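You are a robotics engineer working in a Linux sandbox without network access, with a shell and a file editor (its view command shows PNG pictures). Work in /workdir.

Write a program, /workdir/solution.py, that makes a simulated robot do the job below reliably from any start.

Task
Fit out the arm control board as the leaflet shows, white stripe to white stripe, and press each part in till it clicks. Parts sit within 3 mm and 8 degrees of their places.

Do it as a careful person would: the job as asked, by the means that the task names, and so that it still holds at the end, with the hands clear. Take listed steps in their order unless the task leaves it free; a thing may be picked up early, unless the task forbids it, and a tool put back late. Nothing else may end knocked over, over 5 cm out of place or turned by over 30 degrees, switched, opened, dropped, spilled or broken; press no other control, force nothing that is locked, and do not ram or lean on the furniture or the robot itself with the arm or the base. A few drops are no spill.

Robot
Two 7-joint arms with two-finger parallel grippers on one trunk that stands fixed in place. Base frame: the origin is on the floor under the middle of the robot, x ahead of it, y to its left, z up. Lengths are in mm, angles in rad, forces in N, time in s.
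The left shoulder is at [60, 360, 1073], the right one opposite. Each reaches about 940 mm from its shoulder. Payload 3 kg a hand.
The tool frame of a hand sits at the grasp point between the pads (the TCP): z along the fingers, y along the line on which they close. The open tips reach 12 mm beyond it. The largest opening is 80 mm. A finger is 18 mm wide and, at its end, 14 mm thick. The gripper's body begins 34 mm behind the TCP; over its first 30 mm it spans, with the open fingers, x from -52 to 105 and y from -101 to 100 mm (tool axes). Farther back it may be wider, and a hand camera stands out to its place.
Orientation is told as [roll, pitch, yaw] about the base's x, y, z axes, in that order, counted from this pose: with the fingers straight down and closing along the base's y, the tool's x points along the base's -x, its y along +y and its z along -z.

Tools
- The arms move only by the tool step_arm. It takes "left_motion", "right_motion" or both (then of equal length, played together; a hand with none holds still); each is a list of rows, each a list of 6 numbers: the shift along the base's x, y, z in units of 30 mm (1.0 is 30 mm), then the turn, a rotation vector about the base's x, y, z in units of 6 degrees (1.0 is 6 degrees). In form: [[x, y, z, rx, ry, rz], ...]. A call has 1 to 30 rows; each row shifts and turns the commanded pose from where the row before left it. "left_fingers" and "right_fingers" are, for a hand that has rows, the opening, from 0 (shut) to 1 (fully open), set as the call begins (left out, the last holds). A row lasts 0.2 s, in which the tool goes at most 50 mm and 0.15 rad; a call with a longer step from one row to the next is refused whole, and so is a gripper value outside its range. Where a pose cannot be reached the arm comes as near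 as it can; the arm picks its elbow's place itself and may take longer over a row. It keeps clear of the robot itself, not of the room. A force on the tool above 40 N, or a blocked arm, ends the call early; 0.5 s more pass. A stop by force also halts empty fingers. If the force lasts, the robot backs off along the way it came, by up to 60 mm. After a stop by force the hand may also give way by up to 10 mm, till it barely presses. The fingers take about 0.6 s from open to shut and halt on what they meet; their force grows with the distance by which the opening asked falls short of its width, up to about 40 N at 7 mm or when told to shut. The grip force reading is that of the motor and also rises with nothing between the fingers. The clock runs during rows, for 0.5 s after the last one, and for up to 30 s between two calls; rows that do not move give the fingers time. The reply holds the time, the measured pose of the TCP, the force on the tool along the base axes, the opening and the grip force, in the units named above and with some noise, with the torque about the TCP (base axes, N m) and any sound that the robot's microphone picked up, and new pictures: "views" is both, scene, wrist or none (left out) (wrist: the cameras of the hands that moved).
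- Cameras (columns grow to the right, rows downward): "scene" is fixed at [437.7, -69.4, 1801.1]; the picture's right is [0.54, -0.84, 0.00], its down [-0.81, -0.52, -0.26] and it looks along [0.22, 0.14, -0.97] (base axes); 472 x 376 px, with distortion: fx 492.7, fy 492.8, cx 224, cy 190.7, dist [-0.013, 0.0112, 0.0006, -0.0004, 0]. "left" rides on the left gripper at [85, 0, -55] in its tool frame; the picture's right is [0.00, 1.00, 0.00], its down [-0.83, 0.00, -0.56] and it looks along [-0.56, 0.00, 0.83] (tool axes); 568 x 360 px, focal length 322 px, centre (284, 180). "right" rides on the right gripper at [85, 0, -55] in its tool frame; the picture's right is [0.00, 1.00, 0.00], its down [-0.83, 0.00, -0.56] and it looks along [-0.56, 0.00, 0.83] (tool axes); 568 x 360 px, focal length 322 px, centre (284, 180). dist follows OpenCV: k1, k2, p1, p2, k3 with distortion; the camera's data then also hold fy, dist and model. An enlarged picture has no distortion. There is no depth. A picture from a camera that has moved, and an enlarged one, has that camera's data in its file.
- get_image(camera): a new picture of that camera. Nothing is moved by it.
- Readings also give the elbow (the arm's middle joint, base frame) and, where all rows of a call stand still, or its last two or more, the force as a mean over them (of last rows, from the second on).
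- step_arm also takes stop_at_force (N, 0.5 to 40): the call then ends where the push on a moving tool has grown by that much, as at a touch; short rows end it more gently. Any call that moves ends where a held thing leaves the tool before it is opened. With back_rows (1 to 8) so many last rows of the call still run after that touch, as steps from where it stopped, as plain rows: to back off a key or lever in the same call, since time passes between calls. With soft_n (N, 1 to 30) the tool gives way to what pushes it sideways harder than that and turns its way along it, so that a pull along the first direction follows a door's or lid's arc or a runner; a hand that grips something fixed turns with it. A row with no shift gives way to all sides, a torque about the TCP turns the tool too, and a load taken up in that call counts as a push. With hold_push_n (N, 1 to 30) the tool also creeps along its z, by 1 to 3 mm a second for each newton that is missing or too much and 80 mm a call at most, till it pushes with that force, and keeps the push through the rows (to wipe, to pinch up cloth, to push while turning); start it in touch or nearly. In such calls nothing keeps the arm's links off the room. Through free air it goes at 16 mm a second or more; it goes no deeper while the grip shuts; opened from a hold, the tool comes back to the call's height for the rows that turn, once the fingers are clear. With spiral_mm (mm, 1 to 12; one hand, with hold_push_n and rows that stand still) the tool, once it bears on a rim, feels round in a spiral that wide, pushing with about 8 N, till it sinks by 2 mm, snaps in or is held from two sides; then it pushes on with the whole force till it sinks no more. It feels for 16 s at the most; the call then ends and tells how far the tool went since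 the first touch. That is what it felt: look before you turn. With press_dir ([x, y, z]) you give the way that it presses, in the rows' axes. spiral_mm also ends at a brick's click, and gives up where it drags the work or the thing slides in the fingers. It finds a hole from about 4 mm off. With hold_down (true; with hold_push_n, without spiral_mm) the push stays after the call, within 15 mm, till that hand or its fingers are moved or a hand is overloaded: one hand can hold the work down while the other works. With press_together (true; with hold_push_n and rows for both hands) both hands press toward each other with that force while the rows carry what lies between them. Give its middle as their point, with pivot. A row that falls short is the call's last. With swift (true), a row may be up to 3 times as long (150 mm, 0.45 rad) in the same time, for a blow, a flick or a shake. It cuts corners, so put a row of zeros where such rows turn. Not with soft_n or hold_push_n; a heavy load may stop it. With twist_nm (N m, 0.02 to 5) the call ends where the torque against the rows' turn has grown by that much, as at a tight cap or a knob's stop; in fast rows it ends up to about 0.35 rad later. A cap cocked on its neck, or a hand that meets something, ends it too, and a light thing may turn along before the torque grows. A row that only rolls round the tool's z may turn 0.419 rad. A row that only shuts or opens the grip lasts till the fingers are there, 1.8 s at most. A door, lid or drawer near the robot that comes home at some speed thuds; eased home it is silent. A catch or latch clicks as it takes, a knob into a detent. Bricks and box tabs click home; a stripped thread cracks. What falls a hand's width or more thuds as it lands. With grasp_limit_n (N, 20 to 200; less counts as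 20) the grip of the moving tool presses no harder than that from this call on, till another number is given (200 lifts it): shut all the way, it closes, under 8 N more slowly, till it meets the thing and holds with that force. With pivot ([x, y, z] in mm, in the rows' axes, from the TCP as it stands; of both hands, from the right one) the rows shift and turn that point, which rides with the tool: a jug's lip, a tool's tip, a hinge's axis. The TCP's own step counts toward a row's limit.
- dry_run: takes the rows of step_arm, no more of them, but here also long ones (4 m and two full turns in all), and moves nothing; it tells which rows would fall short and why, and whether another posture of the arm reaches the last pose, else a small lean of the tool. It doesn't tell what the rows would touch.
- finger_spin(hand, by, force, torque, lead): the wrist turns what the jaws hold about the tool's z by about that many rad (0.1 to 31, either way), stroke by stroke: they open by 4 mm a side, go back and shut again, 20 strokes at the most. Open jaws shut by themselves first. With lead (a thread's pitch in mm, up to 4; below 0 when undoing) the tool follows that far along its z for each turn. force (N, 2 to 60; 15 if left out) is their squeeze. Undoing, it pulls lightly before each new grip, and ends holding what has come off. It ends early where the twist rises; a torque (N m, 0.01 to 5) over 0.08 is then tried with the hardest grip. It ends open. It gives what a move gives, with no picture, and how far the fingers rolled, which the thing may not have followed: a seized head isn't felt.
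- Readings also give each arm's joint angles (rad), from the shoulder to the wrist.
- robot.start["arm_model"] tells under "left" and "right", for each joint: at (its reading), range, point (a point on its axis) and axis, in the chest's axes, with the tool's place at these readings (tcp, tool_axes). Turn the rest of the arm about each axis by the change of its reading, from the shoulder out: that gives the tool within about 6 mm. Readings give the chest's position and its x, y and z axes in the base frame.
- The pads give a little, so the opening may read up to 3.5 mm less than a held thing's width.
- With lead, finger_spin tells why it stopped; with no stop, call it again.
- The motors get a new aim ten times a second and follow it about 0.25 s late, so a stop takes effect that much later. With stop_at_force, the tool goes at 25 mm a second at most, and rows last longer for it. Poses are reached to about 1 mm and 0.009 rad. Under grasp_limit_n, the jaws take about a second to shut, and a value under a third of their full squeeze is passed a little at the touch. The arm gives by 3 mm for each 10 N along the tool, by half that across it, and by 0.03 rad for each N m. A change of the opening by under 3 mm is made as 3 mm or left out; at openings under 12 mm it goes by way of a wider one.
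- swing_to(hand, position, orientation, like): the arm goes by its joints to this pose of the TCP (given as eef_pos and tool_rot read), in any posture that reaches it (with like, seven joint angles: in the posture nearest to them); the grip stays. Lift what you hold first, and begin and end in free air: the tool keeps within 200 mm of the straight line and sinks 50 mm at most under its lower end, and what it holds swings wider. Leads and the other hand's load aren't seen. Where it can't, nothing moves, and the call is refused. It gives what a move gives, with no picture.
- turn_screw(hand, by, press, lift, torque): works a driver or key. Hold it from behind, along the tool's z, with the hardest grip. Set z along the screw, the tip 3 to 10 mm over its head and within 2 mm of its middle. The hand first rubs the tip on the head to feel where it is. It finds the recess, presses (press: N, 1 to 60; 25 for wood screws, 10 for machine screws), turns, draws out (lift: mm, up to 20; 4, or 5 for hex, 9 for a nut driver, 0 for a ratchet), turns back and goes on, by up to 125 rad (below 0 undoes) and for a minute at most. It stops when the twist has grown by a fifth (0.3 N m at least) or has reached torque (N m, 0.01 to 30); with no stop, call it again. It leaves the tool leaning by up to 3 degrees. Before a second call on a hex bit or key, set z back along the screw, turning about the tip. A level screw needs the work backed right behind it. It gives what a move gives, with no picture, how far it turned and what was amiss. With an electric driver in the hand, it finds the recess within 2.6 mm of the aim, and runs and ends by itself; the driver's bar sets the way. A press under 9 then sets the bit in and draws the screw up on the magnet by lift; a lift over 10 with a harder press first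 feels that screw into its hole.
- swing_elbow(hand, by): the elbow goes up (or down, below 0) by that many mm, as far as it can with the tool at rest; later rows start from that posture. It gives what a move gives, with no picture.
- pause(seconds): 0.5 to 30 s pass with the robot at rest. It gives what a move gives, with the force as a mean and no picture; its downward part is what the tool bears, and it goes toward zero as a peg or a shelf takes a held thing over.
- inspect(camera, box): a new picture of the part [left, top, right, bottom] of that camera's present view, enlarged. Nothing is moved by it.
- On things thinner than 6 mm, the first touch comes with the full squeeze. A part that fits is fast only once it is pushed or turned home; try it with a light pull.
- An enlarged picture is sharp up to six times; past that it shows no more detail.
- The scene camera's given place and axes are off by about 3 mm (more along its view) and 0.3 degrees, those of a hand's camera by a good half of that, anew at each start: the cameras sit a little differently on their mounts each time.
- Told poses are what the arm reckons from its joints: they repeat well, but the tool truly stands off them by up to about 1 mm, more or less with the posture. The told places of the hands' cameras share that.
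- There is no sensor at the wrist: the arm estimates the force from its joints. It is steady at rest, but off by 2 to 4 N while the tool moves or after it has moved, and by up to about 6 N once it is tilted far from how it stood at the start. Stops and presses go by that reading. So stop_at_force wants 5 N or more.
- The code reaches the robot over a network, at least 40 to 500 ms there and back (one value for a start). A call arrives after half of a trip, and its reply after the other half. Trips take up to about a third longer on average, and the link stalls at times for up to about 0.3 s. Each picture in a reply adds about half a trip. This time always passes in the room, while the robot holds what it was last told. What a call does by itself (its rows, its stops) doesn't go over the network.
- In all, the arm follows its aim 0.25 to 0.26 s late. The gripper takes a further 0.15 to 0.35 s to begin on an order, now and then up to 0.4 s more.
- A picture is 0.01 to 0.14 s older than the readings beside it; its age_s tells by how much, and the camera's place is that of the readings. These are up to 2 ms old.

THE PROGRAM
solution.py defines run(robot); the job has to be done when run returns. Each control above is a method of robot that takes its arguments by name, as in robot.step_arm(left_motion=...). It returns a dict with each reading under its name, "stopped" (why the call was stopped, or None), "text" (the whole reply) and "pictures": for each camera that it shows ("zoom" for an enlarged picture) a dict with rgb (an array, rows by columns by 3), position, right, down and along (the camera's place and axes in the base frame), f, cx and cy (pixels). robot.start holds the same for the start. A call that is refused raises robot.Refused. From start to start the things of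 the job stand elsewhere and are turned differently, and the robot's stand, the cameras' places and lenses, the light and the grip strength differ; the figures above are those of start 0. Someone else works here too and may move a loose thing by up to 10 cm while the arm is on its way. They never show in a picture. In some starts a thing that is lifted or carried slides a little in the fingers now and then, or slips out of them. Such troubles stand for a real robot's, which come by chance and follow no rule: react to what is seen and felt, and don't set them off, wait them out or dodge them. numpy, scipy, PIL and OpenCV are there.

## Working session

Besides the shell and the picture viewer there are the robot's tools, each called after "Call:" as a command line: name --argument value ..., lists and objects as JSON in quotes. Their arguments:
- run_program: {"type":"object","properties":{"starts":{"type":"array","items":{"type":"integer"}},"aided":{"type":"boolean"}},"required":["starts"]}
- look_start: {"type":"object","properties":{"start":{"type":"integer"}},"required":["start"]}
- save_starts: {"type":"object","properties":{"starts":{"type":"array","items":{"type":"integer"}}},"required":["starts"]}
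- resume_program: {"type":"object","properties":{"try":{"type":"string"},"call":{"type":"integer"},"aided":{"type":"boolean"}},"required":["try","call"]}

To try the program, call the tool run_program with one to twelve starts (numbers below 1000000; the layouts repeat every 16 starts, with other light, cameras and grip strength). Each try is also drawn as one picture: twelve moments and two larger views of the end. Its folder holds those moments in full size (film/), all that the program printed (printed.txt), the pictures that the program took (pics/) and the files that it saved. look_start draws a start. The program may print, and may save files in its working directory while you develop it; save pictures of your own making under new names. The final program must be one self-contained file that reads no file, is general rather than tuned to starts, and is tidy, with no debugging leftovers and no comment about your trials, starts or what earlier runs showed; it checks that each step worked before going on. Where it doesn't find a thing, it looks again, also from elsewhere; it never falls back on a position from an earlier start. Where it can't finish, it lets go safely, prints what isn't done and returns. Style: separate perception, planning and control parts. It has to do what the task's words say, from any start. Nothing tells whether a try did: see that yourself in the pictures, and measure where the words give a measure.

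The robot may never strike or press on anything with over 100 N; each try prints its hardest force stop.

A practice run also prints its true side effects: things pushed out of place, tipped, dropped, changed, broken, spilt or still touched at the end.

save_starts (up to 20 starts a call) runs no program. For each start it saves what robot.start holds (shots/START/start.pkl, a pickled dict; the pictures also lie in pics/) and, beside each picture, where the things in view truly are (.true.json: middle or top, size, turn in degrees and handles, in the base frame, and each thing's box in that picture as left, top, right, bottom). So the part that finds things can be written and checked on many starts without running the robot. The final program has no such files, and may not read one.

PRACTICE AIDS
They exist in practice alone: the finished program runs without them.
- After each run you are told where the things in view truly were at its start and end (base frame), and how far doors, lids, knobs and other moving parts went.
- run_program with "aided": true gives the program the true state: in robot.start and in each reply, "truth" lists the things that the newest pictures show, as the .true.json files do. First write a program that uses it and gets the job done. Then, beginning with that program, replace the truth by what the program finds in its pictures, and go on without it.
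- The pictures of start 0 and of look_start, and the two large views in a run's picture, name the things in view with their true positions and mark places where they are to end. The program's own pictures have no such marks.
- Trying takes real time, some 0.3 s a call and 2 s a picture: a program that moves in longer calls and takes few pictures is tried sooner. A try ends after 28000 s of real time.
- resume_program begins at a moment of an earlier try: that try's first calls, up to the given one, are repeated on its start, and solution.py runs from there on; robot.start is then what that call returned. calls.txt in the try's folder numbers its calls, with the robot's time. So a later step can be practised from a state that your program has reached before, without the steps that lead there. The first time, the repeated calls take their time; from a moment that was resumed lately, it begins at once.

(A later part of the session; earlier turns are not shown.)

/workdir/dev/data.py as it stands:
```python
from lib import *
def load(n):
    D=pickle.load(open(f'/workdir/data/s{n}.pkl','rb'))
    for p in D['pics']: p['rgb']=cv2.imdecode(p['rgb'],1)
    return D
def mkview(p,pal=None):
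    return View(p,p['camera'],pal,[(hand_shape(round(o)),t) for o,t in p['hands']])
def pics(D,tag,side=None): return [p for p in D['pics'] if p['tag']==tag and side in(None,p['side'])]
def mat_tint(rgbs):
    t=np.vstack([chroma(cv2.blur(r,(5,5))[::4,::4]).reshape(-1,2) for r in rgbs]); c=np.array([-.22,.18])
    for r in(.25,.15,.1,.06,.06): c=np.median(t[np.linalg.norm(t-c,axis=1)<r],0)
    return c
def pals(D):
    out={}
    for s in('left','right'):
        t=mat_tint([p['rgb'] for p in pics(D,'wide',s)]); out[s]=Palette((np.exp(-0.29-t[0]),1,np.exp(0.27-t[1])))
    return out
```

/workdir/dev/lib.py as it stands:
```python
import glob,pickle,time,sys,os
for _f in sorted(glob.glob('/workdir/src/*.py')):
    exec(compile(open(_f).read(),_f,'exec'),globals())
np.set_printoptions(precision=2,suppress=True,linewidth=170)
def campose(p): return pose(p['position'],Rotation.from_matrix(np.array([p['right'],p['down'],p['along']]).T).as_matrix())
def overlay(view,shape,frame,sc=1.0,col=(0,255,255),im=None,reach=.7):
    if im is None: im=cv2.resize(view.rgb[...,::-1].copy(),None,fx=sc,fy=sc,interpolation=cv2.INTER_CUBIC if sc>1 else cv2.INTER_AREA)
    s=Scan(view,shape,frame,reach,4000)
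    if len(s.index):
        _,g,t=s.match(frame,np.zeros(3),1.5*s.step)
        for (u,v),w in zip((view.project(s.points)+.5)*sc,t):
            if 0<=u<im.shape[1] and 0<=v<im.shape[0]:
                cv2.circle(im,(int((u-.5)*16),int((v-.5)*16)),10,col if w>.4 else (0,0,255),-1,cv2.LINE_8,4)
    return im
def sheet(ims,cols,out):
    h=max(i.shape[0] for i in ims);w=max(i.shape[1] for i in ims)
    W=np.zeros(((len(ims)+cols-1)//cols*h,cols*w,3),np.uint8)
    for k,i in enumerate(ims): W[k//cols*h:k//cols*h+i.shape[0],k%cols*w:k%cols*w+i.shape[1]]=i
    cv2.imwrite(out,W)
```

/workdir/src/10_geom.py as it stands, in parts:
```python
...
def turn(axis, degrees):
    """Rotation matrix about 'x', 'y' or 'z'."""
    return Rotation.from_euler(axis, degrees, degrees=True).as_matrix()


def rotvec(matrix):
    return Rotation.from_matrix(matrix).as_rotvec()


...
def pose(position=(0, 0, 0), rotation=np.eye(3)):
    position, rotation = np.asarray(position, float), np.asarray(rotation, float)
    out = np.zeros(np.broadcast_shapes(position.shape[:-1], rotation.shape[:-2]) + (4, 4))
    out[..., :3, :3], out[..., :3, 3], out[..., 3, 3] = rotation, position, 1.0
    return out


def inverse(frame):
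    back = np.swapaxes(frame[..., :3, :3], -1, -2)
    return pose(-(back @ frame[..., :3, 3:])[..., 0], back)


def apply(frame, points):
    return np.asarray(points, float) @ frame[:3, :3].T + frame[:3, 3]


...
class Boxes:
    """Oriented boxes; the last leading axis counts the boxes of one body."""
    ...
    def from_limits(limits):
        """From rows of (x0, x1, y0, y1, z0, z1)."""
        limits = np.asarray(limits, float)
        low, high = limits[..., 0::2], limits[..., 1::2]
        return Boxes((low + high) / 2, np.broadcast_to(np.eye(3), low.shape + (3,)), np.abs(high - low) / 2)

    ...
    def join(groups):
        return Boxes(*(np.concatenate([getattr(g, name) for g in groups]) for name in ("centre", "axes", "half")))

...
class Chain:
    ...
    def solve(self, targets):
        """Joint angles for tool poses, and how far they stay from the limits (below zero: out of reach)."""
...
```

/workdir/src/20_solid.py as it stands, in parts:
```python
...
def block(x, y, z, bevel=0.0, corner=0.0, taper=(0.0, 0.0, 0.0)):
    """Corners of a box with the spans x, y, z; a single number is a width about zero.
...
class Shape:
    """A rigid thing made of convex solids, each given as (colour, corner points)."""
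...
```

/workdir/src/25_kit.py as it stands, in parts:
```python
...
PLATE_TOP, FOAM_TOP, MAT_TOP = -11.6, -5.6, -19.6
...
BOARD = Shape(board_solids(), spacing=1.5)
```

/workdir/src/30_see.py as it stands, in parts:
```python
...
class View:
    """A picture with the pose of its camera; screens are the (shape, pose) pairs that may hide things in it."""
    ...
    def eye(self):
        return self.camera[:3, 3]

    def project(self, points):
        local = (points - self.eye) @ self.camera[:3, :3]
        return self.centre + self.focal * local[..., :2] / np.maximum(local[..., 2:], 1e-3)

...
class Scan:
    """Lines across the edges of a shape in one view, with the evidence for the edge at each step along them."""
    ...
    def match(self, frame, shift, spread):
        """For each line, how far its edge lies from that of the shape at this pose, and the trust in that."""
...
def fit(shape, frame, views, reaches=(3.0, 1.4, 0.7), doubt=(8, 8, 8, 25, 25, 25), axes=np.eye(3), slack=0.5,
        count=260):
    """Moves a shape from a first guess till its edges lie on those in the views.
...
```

View /workdir/tmp/a.png

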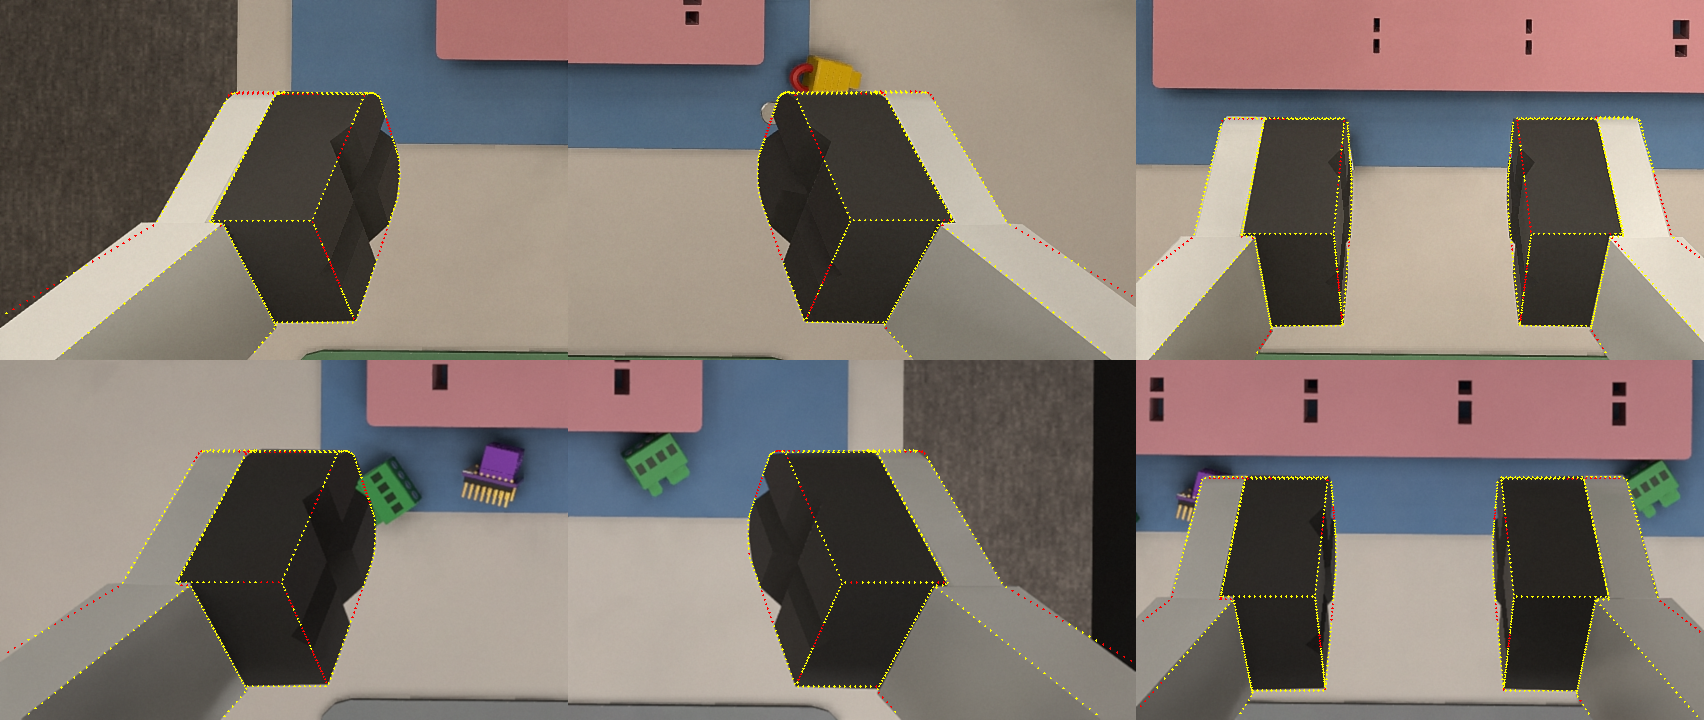

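```bash
cd /workdir && cat > src/27_hand.py <<'E'

# The hand, in its tool frame.
TIP, PAD_BACK, PAD_HALF, WIDEST = 12.1, -5.7, 8.8, 80.0
DOWNWARD = np.diag([-1.0, 1.0, -1.0])
FINGER = np.array([(-PAD_HALF, PAD_HALF, 0, 14.3, PAD_BACK, TIP), (-10, 10, 8, 21.5, -15, PAD_BACK),
                   (-11.2, 11.2, 12.5, 29, -37, -15)])
PALM = np.array([(-23, 23, -103, 103, -100, -36), (-53, -26, -17, 17, -87, -47), (74, 112, -14, 14, -86, -48),
                 (23, 80, -5, 5, -104, -64), (-48, 48, -48, 48, -215, -100), (-50, 10, -90, 90, -150, -105)], float)


def hand_limits(opening, travel=0.0):
    """Limits of the boxes of hands, the fingers' first; these also fill the travel over which each one closes."""
    opening, travel = np.broadcast_arrays(np.asarray(opening, float), travel)
    fingers = np.broadcast_to(FINGER, opening.shape + FINGER.shape).copy()
    fingers[..., 2] += (opening / 2 - travel)[..., None]
    fingers[..., 3] += (opening / 2)[..., None]
    mirrored = fingers * (1, 1, -1, -1, 1, 1)
    both = np.stack([fingers, mirrored], -2).reshape(opening.shape + (-1, 6))
    return np.concatenate([both, np.broadcast_to(PALM, opening.shape + PALM.shape)], -2)


def hand_boxes(opening, travel=0.0):
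    return Boxes.from_limits(hand_limits(opening, travel))


def finger_solids(opening):
    """Both fingers; each solid is given by its rings of (half width, inner face, outer face, z)."""
    tip = ((8.8, 9.2), (7.25, 10.75), (5.4, 11.8))
    finger = ((BLACK, [(x, 0, 9.43, z) for x, z in ((8.77, -5.64), *tip)]),
              (WHITE, [(x, 9.43, 14.27, z) for x, z in ((8.85, -6), *tip)]),
              (WHITE, [(8.85, 8.1, 14.27, -6), (11.1, 17.6, 29.1, -24)]))
    return [(colour, np.array([(x, side * (opening / 2 + y), z) for half, *faces, z in rings
                               for x in pair(half) for y in faces]))
            for colour, rings in finger for side in (-1, 1)]


@cache
def finger_shape(opening):
    return Shape(finger_solids(opening))


@cache
def hand_shape(opening):
    """The hand, to tell what it hides."""
    rest = [(BLACK, block(*limits.reshape(3, 2))) for limits in hand_limits(opening)[4:]]
    return Shape(finger_solids(opening) + rest, spacing=50)
E
cd dev && cat >> data.py <<'E'
def calibrate(D,P):
    """corrects every camera pose in D by the fingers"""
    for s in('left','right'):
        vs=[View(q,inverse(q['hands'][0][1])@q['camera'],P[s]) for q in pics(D,'finger',s)[:2]]
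        r=fit(finger_shape(80),np.eye(4),vs,reaches=(7,3,1.2,.6),doubt=(2,2,3,.15,.15,.15),slack=.02)
        for q in D['pics']:
            if q['side']==s:
                t=q['hands'][0][1]; q['camera']=t@inverse(r.pose)@inverse(t)@q['camera']
        D['cal',s]=r
def ready(n):
    D=load(n);P=pals(D);calibrate(D,P)
    for q in D['pics']: q['view']=mkview(q,P[q['side']])
    D['P']=P
    return D
E
cat > t3.py <<'E'
from data import *
B={}
for n in range(16):
    D=ready(n); bx,by=D['board']; s_=''
    for s in('right','left'):
        vs=[p['view'] for p in pics(D,'board',s)]
        r=fit(BOARD,pose((bx,by,761.6)),vs,reaches=(10,4,1.5),doubt=(10,10,3,.1,.1,3),slack=.7,count=500)
        c=D['cal',s]; s_+=f' | {np.degrees(rotvec(c.pose[:3,:3]))} {c.support:.2f} {(r.pose[:3,3]-(45,35,736.6)+25)%50-(25,25,50)} {np.degrees(rotvec(r.pose[:3,:3]))[2]:.2f}'
    r=fit(BOARD,pose((bx,by,761.6)),[p['view'] for p in pics(D,'board')],reaches=(10,4,1.5),doubt=(10,10,3,.02,.02,3),slack=.7,count=500)
    B[n]=r.pose; print(n,s_,r.pose[:3,3])
pickle.dump(B,open('../data/boards.pkl','wb'))
E
OPENBLAS_NUM_THREADS=1 python t3.py
```

```text
0  | [-0.04  0.02  0.04] 0.64 [ -0.44   0.73 -49.89] -0.06 | [-0.05  0.    0.01] 0.60 [  0.02  -0.03 -49.29] -0.04 [694.79  35.33 762.03]
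1  | [ 0.05 -0.   -0.03] 0.64 [ -0.4    0.17 -49.02] -0.05 | [ 0.03 -0.   -0.02] 0.63 [ -0.24  -0.91 -49.43] -0.10 [694.68  34.64 762.41]
2  | [ 0.04 -0.03 -0.04] 0.67 [  0.38   1.06 -49.16] 0.01 | [-0.05  0.02  0.01] 0.64 [ -0.94  -0.11 -49.92] 0.01 [594.72  35.51 762.09]
3  | [ 0.11 -0.02 -0.06] 0.67 [  0.24   0.14 -49.11] -0.05 | [-0.09 -0.    0.04] 0.65 [  0.47  -1.28 -48.36] 0.07 [545.36  34.39 762.92]
4  | [ 0.02 -0.02 -0.01] 0.64 [  0.11  -0.64 -49.46] -0.12 | [ 0.07  0.01 -0.05] 0.62 [  0.03   1.31 -49.38] 0.04 [645.07 -14.67 762.13]
5  | [-0.08 -0.02  0.04] 0.61 [  0.34   0.13 -49.61] 0.02 | [ 0.04 -0.01 -0.03] 0.63 [  0.27   0.47 -48.99] 0.04 [695.3   85.28 762.27]
6  | [ 0.   -0.01 -0.02] 0.68 [  0.48   0.47 -49.63] -0.08 | [ 0.01 -0.02 -0.02] 0.62 [  1.6   -0.15 -49.53] 0.02 [596.05  35.15 762.04]
7  | [-0.16 -0.02  0.1 ] 0.63 [ 0.29 -0.47 -0.15] 0.03 | [-0.01 -0.   -0.02] 0.64 [  0.98   0.28 -48.47] 0.04 [645.63  84.86 762.26]
8  | [ 0.04 -0.01 -0.04] 0.66 [ -0.69  -0.05 -49.28] 0.10 | [-0.05 -0.01 -0.02] 0.61 [ -0.32   0.14 -49.37] 0.10 [544.49 -14.96 762.28]
9  | [ 0.01 -0.01 -0.  ] 0.63 [  0.39  -0.   -49.29] -0.06 | [ 0.06  0.   -0.04] 0.62 [  0.19  -0.11 -49.25] 0.08 [595.3  -65.05 762.34]
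10  | [ 0.   -0.01 -0.  ] 0.63 [  0.03   0.89 -49.33] 0.02 | [-0.05 -0.01 -0.01] 0.64 [  0.08  -0.81 -49.16] 0.03 [545.05  85.04 762.42]
11  | [0.02 0.01 0.01] 0.63 [  0.51   0.71 -48.77] -0.10 | [ 0.09 -0.01 -0.07] 0.62 [  0.26   0.22 -49.72] 0.15 [695.39 -64.5  762.38]
12  | [ 0.04  0.01 -0.  ] 0.67 [ -0.49  -0.01 -49.72] -0.06 | [ 0.03  0.02 -0.04] 0.63 [ -1.24  -0.76 -49.35] 0.09 [594.13  34.59 762.09]
13  | [ 0.08  0.01 -0.05] 0.63 [ -0.48   1.02 -49.92] -0.06 | [-0.13 -0.    0.06] 0.62 [ -0.34   1.12 -49.9 ] 0.16 [694.59  36.07 761.68]
14  | [ 0.12 -0.01 -0.08] 0.69 [  0.39   0.18 -48.62] 0.03 | [ 0.01 -0.01 -0.03] 0.64 [  0.35   0.02 -49.57] 0.01 [ 595.37 -114.88  762.51]
15  | [ 0.07 -0.01 -0.03] 0.63 [ -0.22   0.09 -49.59] 0.06 | [ 0.01 -0.01 -0.02] 0.64 [  0.41   0.89 -49.19] 0.08 [645.08 -14.51 762.18]
```

```bash
cd /workdir/dev && cat > t5.py <<'E'
from data import *
from types import SimpleNamespace as NS
B=pickle.load(open('../data/boards.pkl','rb'))
def build(p):
    return [(FOAM,block((p.a0,p.a1),(p.a2,p.a3),(MAT_TOP,p.ft))),(FOAM,block((p.b0,p.b1),(p.b2,p.b3),(MAT_TOP,p.ft))),(FOAM,block((p.c0,p.c1),(p.c2,p.c3),(MAT_TOP,p.ft))),
      (MAT,block((p.m0,p.m1),(p.m2,p.m3),(MAT_TOP-2,MAT_TOP))),(STEEL,block((p.s0,p.s1),(p.s2,p.s3),(MAT_TOP,p.st)))]
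p=dict(a0=-163,a1=108.5,a2=143.5,a3=259,b0=-163,b1=108.5,b2=-260,b3=-145,c0=-178,c1=-142,c2=-57,c3=57,ft=-5.6,m0=-223,m1=128,m2=-295,m3=295,s0=-85,s1=85,s2=-121,s3=121,st=-11.6)
V=[]
for n in (0,1,2,4,5,7,8,12):
    D=ready(n); V+=[(q['view'],B[n]) for q in D['pics'] if q['tag'] in('wide','board','tile')]+[(q['view'],B[n]) for q in pics(D,'near')[1::2]]
names=list(p)
for reach in(5,3,2,1.2):
    sh=Shape(build(NS(**p)),1); dV=[(np.vstack([q for _,q in build(NS(**{**p,k:p[k]+.01}))])-sh.corners)/.01 for k in names]
    A=np.eye(len(names))*.1;b=np.zeros(len(names))
    for v,T in V:
        s=Scan(v,sh,T,reach,300)
        if not len(s.index): continue
        pts,gap,tr=s.match(T,0,4*s.step); e=sh.ends[s.index]; t=sh.shares[s.index]
        J=np.stack([((d[e[:,0]]*(1-t)+d[e[:,1]]*t)*s.across).sum(1) for d in dV],1); W=J.T*tr*s.weights; A+=W@J;b+=W@gap
    for k,x in zip(names,np.linalg.solve(A,b)*1.3): p[k]+=x
    print(' '.join(f'{k}={p[k]:.1f}' for k in names))
D=ready(5);ims=[q['rgb'][...,::-1] for q in pics(D,'leaf')+pics(D,'board')]
for n in (1,3,9,10): ims+=[q['rgb'][...,::-1] for q in pics(load(n),'leaf')]
sheet(ims,3,'../tmp/a.png')
E
OPENBLAS_NUM_THREADS=1 python t5.py
```

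```text
a0=-162.9 a1=110.1 a2=143.7 a3=259.9 b0=-162.5 b1=110.7 b2=-260.1 b3=-143.8 c0=-177.6 c1=-141.8 c2=-56.1 c3=55.4 ft=-6.2 m0=-225.6 m1=130.1 m2=-298.3 m3=298.4 s0=-85.2 s1=85.5 s2=-121.0 s3=120.9 st=-11.2
a0=-163.0 a1=109.9 a2=143.7 a3=259.7 b0=-162.6 b1=110.2 b2=-260.0 b3=-144.0 c0=-177.6 c1=-141.8 c2=-55.9 c3=55.5 ft=-6.0 m0=-228.2 m1=133.1 m2=-299.7 m3=299.3 s0=-85.4 s1=85.5 s2=-121.1 s3=121.0 st=-11.5
a0=-163.0 a1=109.9 a2=143.7 a3=259.7 b0=-162.6 b1=110.3 b2=-260.0 b3=-143.9 c0=-177.6 c1=-141.8 c2=-55.9 c3=55.5 ft=-6.1 m0=-229.3 m1=134.7 m2=-299.7 m3=299.2 s0=-85.4 s1=85.5 s2=-121.1 s3=121.0 st=-11.5
a0=-163.0 a1=109.9 a2=143.7 a3=259.7 b0=-162.6 b1=110.3 b2=-260.1 b3=-143.9 c0=-177.6 c1=-141.8 c2=-55.8 c3=55.5 ft=-6.0 m0=-229.4 m1=134.7 m2=-299.7 m3=299.2 s0=-85.4 s1=85.5 s2=-121.1 s3=121.0 st=-11.5
```

View /workdir/tmp/a.png

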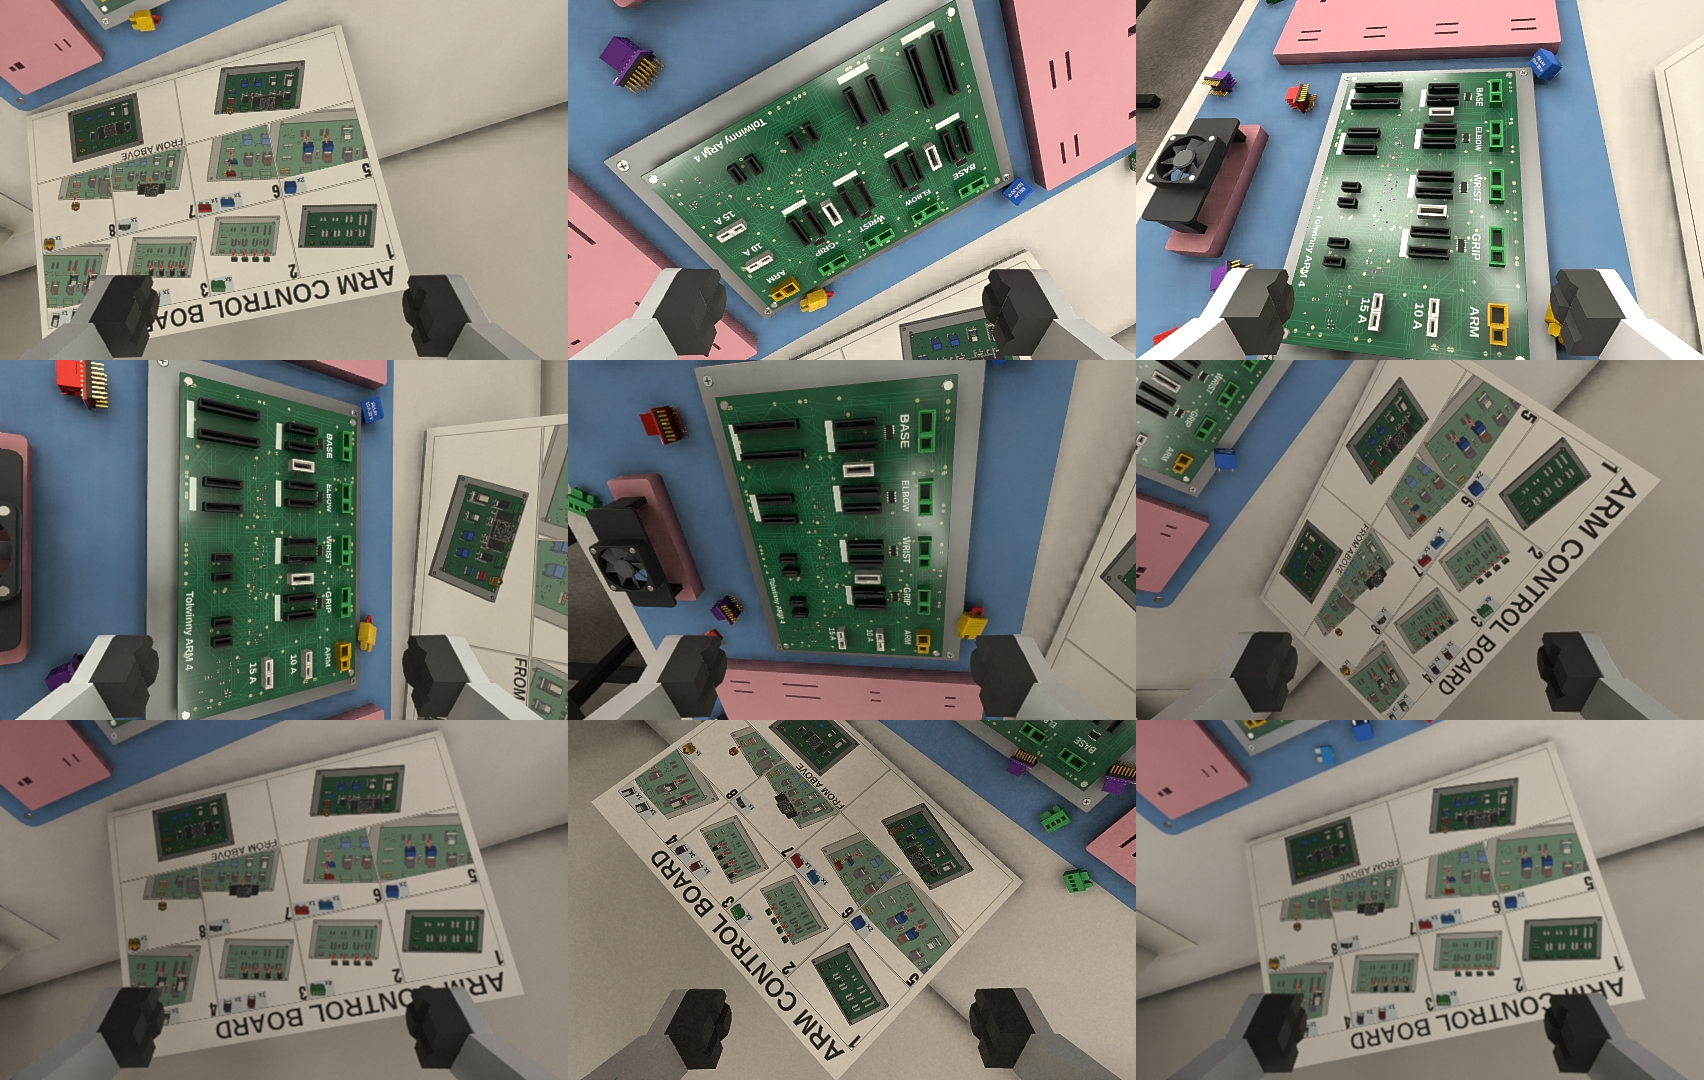

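```bash
cd /workdir/dev && cat > t6.py <<'E'
from data import *
B=pickle.load(open('../data/boards.pkl','rb'))
ims=[]
for n in (0,1,3,5,9,10):
    D=ready(n); t=[t for t in D['truth'] if t['name']=='leaflet'][0]; print(t)
    v=pics(D,'leaf')[0]['view']
    T=pose(t['centre'],turn('z',t['yaw']+90)@turn('y',35))@pose((-3,0,0))
    U,W=np.meshgrid(np.arange(250,-250,-1.),np.arange(190,-190,-1.))
    im=cv2.remap(v.rgb,v.project(apply(T,np.stack([U*0,U,W],-1))).astype(np.float32),None,1)[...,::-1].copy()
    for k in range(0,500,50): im[::4,k]=(0,0,255)
    for k in range(40,380,50): im[k,::4]=(0,0,255)
    ims.append(im)
sheet(ims,3,'../tmp/a.png')
for t in D['truth'][:4]: print(t)
E
OPENBLAS_NUM_THREADS=1 python t6.py
```

```text
Traceback (most recent call last):
  File "/workdir/dev/t6.py", line 5, in <module>
    D=ready(n); t=[t for t in D['truth'] if t['name']=='leaflet'][0]; print(t)
                  ~~~~~~~~~~~~~~~~~~~~~~~~~~~~~~~~~~~~~~~~~~~~~~~^^^
IndexError: list index out of range
```

View /workdir/tmp/a.png

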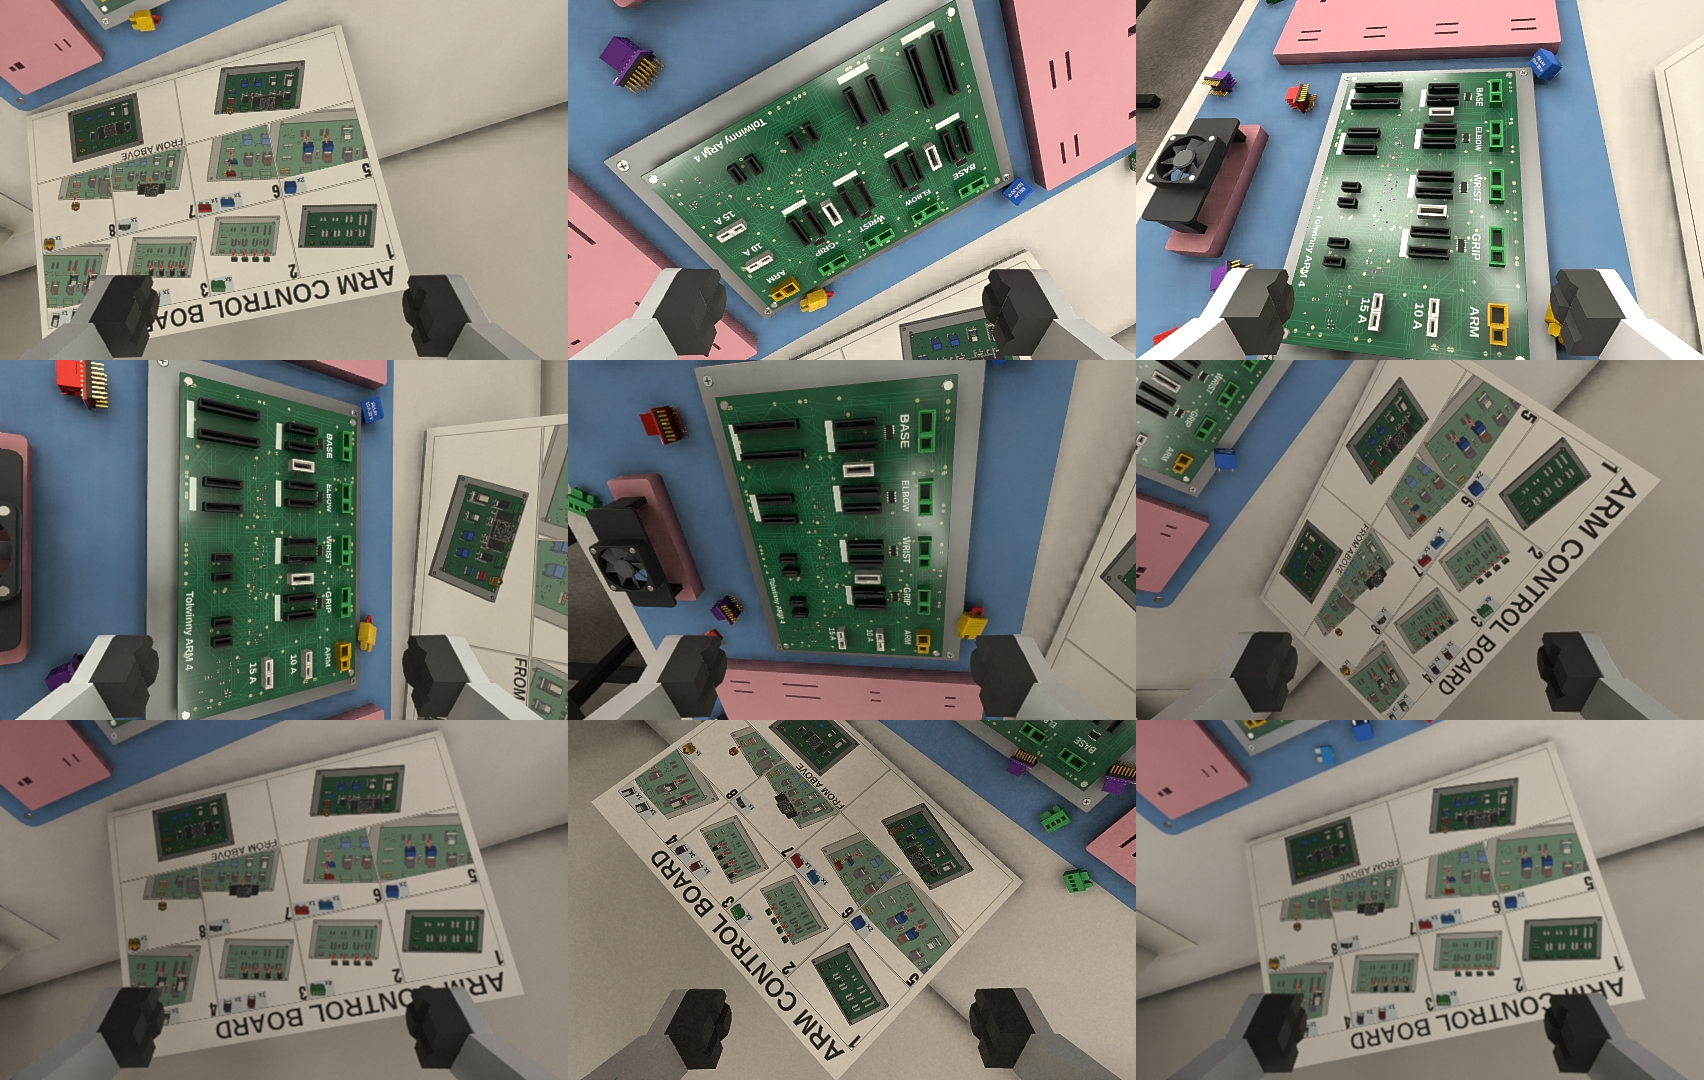

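```bash
cd /workdir/dev && sed -i "s/t\['name'\]=='leaflet'/'leaflet' in t['name']/" t6.py && OPENBLAS_NUM_THREADS=1 python t6.py && python -c "
import cv2; i=cv2.imread('../tmp/a.png'); cv2.imwrite('../tmp/a.png',i[:760,:1000])"
```

```text
Traceback (most recent call last):
  File "/workdir/dev/t6.py", line 5, in <module>
    D=ready(n); t=[t for t in D['truth'] if 'leaflet' in t['name']][0]; print(t)
                  ~~~~~~~~~~~~~~~~~~~~~~~~~~~~~~~~~~~~~~~~~~~~~~~~~^^^
IndexError: list index out of range
```

```bash
cd /workdir/dev && python -c "
from data import *
for n in (0,1,3,5):
    D=load(n); print(n,[(t['name'],t['centre']) for t in D['truth'] if max(t['size'])>80])
print(D['truth'][:3])
"; grep -h -o '"name": "leaflet[^}]*' ../shots/1/pics/*scene*.true.json | head -2;  ls ../shots/1/pics
```

```text
0 [('cooling fan', [490.0, 330.0, 762.0])]
1 [('cooling fan', [672.0, 327.0, 763.0]), ('leaflet', [977.0, 15.0, 873.0]), ('leaflet', [937.0, 755.0, 873.0])]
3 [('cooling fan', [467.0, 138.0, 766.0])]
5 [('cooling fan', [535.0, 85.0, 770.0]), ('leaflet', [951.0, -12.0, 873.0]), ('lower carrier', [706.0, -595.0, 801.0])]
[{'name': 'stepper driver', 'centre': [750.0, 391.0, 749.0], 'size': [16.0, 23.0, 22.0], 'yaw': 146.0, 'tilt': 95, 'foot_top_z': [739.0, 759.0]}, {'name': 'motor plug', 'centre': [638.0, 361.0, 747.0], 'size': [22.0, 10.0, 21.0], 'yaw': -156.0, 'tilt': 90, 'foot_top_z': [742.0, 752.0]}, {'name': 'stepper driver', 'centre': [575.0, 14.0, 750.0], 'size': [16.0, 23.0, 22.0], 'yaw': -160.0, 'tilt': 97, 'foot_top_z': [741.0, 759.0]}]
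000_left.json
000_left.png
000_left.true.json
000_right.json
000_right.png
000_right.true.json
000_scene.json
000_scene.png
000_scene.true.json
```

```bash
cd /workdir/dev && cat > t6.py <<'E'
from data import *
import json
B=pickle.load(open('../data/boards.pkl','rb'))
ims=[];LT={}
for n in range(16):
    j=json.load(open(f'../shots/{n}/pics/000_scene.true.json')); j=j if isinstance(j,list) else [v for v in j.values() if isinstance(v,list)][0]
    L=[t for t in j+load(n)['truth'] if t['name']=='leaflet' and abs(t['centre'][1])<300]
    if L: LT[n]=L[0]
print({n:(t['centre'],t['yaw']) for n,t in LT.items()}); pickle.dump(LT,open('../data/leaf.pkl','wb'))
for n in list(LT)[:4]:
    D=ready(n); t=LT[n]
    v=pics(D,'leaf')[0]['view']
    T=pose(t['centre'],turn('z',t['yaw']+90)@turn('y',35))@pose((-3,0,0))
    U,W=np.meshgrid(np.arange(250,-250,-1.),np.arange(190,-190,-1.))
    im=cv2.remap(v.rgb,v.project(apply(T,np.stack([U*0,U,W],-1))).astype(np.float32),None,1)[...,::-1].copy()
    for k in range(0,500,50): im[::4,k]=(0,0,255)
    for k in range(40,380,50): im[k,::4]=(0,0,255)
    ims.append(im)
sheet(ims,2,'../tmp/a.png')
E
OPENBLAS_NUM_THREADS=1 python t6.py
```

```text
{1: ([977.0, 15.0, 873.0], -78.0), 2: ([861.0, 1.0, 873.0], -92.0), 4: ([908.0, 11.0, 873.0], -91.0), 5: ([951.0, -12.0, 873.0], -96.0), 9: ([856.0, -150.0, 873.0], -94.0), 10: ([833.0, 72.0, 873.0], -93.0), 11: ([969.0, -87.0, 873.0], -82.0), 12: ([867.0, 72.0, 873.0], -95.0), 14: ([868.0, -93.0, 873.0], -85.0), 15: ([911.0, 58.0, 873.0], -84.0)}
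```

View /workdir/tmp/a.png

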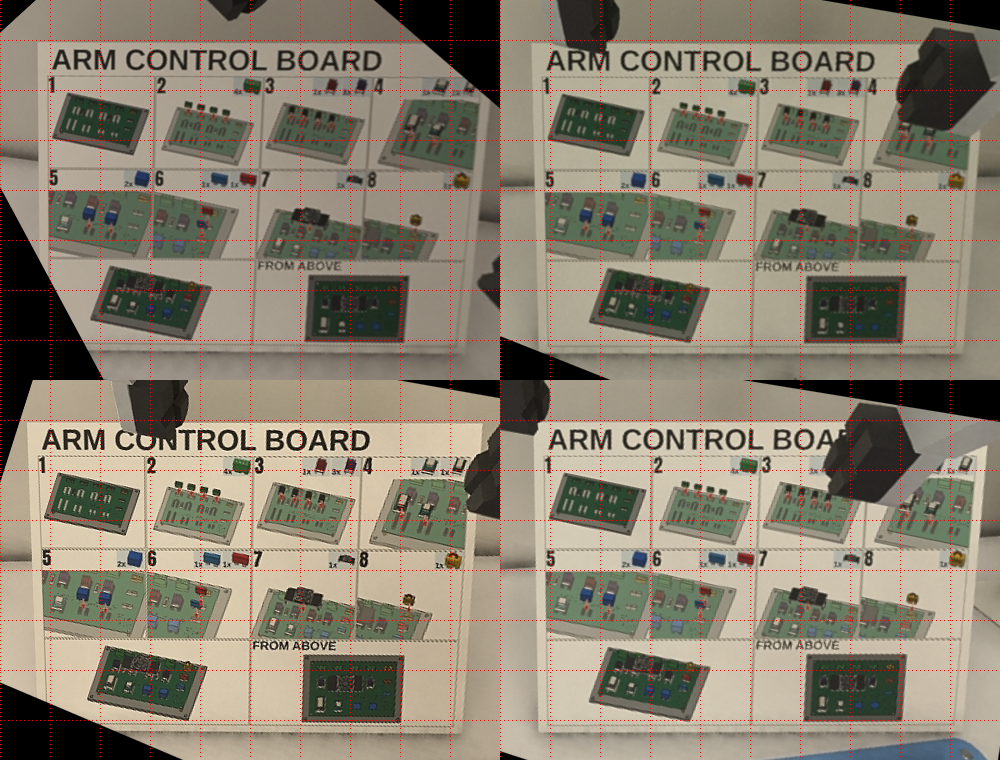

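```bash
cd /workdir/dev && cat > t6.py <<'E'
from data import *
LT=pickle.load(open('../data/leaf.pkl','rb'))
for n in (1,4,5,9):
    D=ready(n); t=LT[n]
    v=pics(D,'leaf')[0]['view']
    T=pose(t['centre'],turn('z',t['yaw']+90))@pose((-96.5,0,-133),turn('y',30))
    U,W=np.meshgrid(np.arange(250,-250,-1.),np.arange(330,-20,-1.))
    im=cv2.remap(v.rgb,v.project(apply(T,np.stack([U*0,U,W],-1))).astype(np.float32),None,1)
    g=cv2.blur(im.max(2),(5,5)); m=cv2.morphologyEx(cv2.morphologyEx((g<.55*np.percentile(g,70)).astype(np.uint8),cv2.MORPH_CLOSE,np.ones((5,5))),cv2.MORPH_OPEN,np.ones((15,15)))
    k,lab,st,c=cv2.connectedComponentsWithStats(m)
    print(n,[(round(250-x),round(330-y),int(s[2]),int(s[3])) for s,(x,y) in zip(st[1:],c[1:]) if 2500<s[4]<8000])
E
OPENBLAS_NUM_THREADS=1 python t6.py
```

```text
1 [(-205, 295, 124, 99), (150, 232, 72, 49), (97, 58, 89, 60), (-104, 48, 96, 67)]
4 [(-229, 257, 50, 93), (153, 230, 74, 50), (103, 53, 99, 69), (-100, 47, 96, 68), (195, 6, 151, 72)]
5 [(153, 230, 76, 50), (99, 55, 90, 64), (-102, 49, 95, 66)]
9 [(152, 231, 73, 49), (100, 54, 104, 69)]
```

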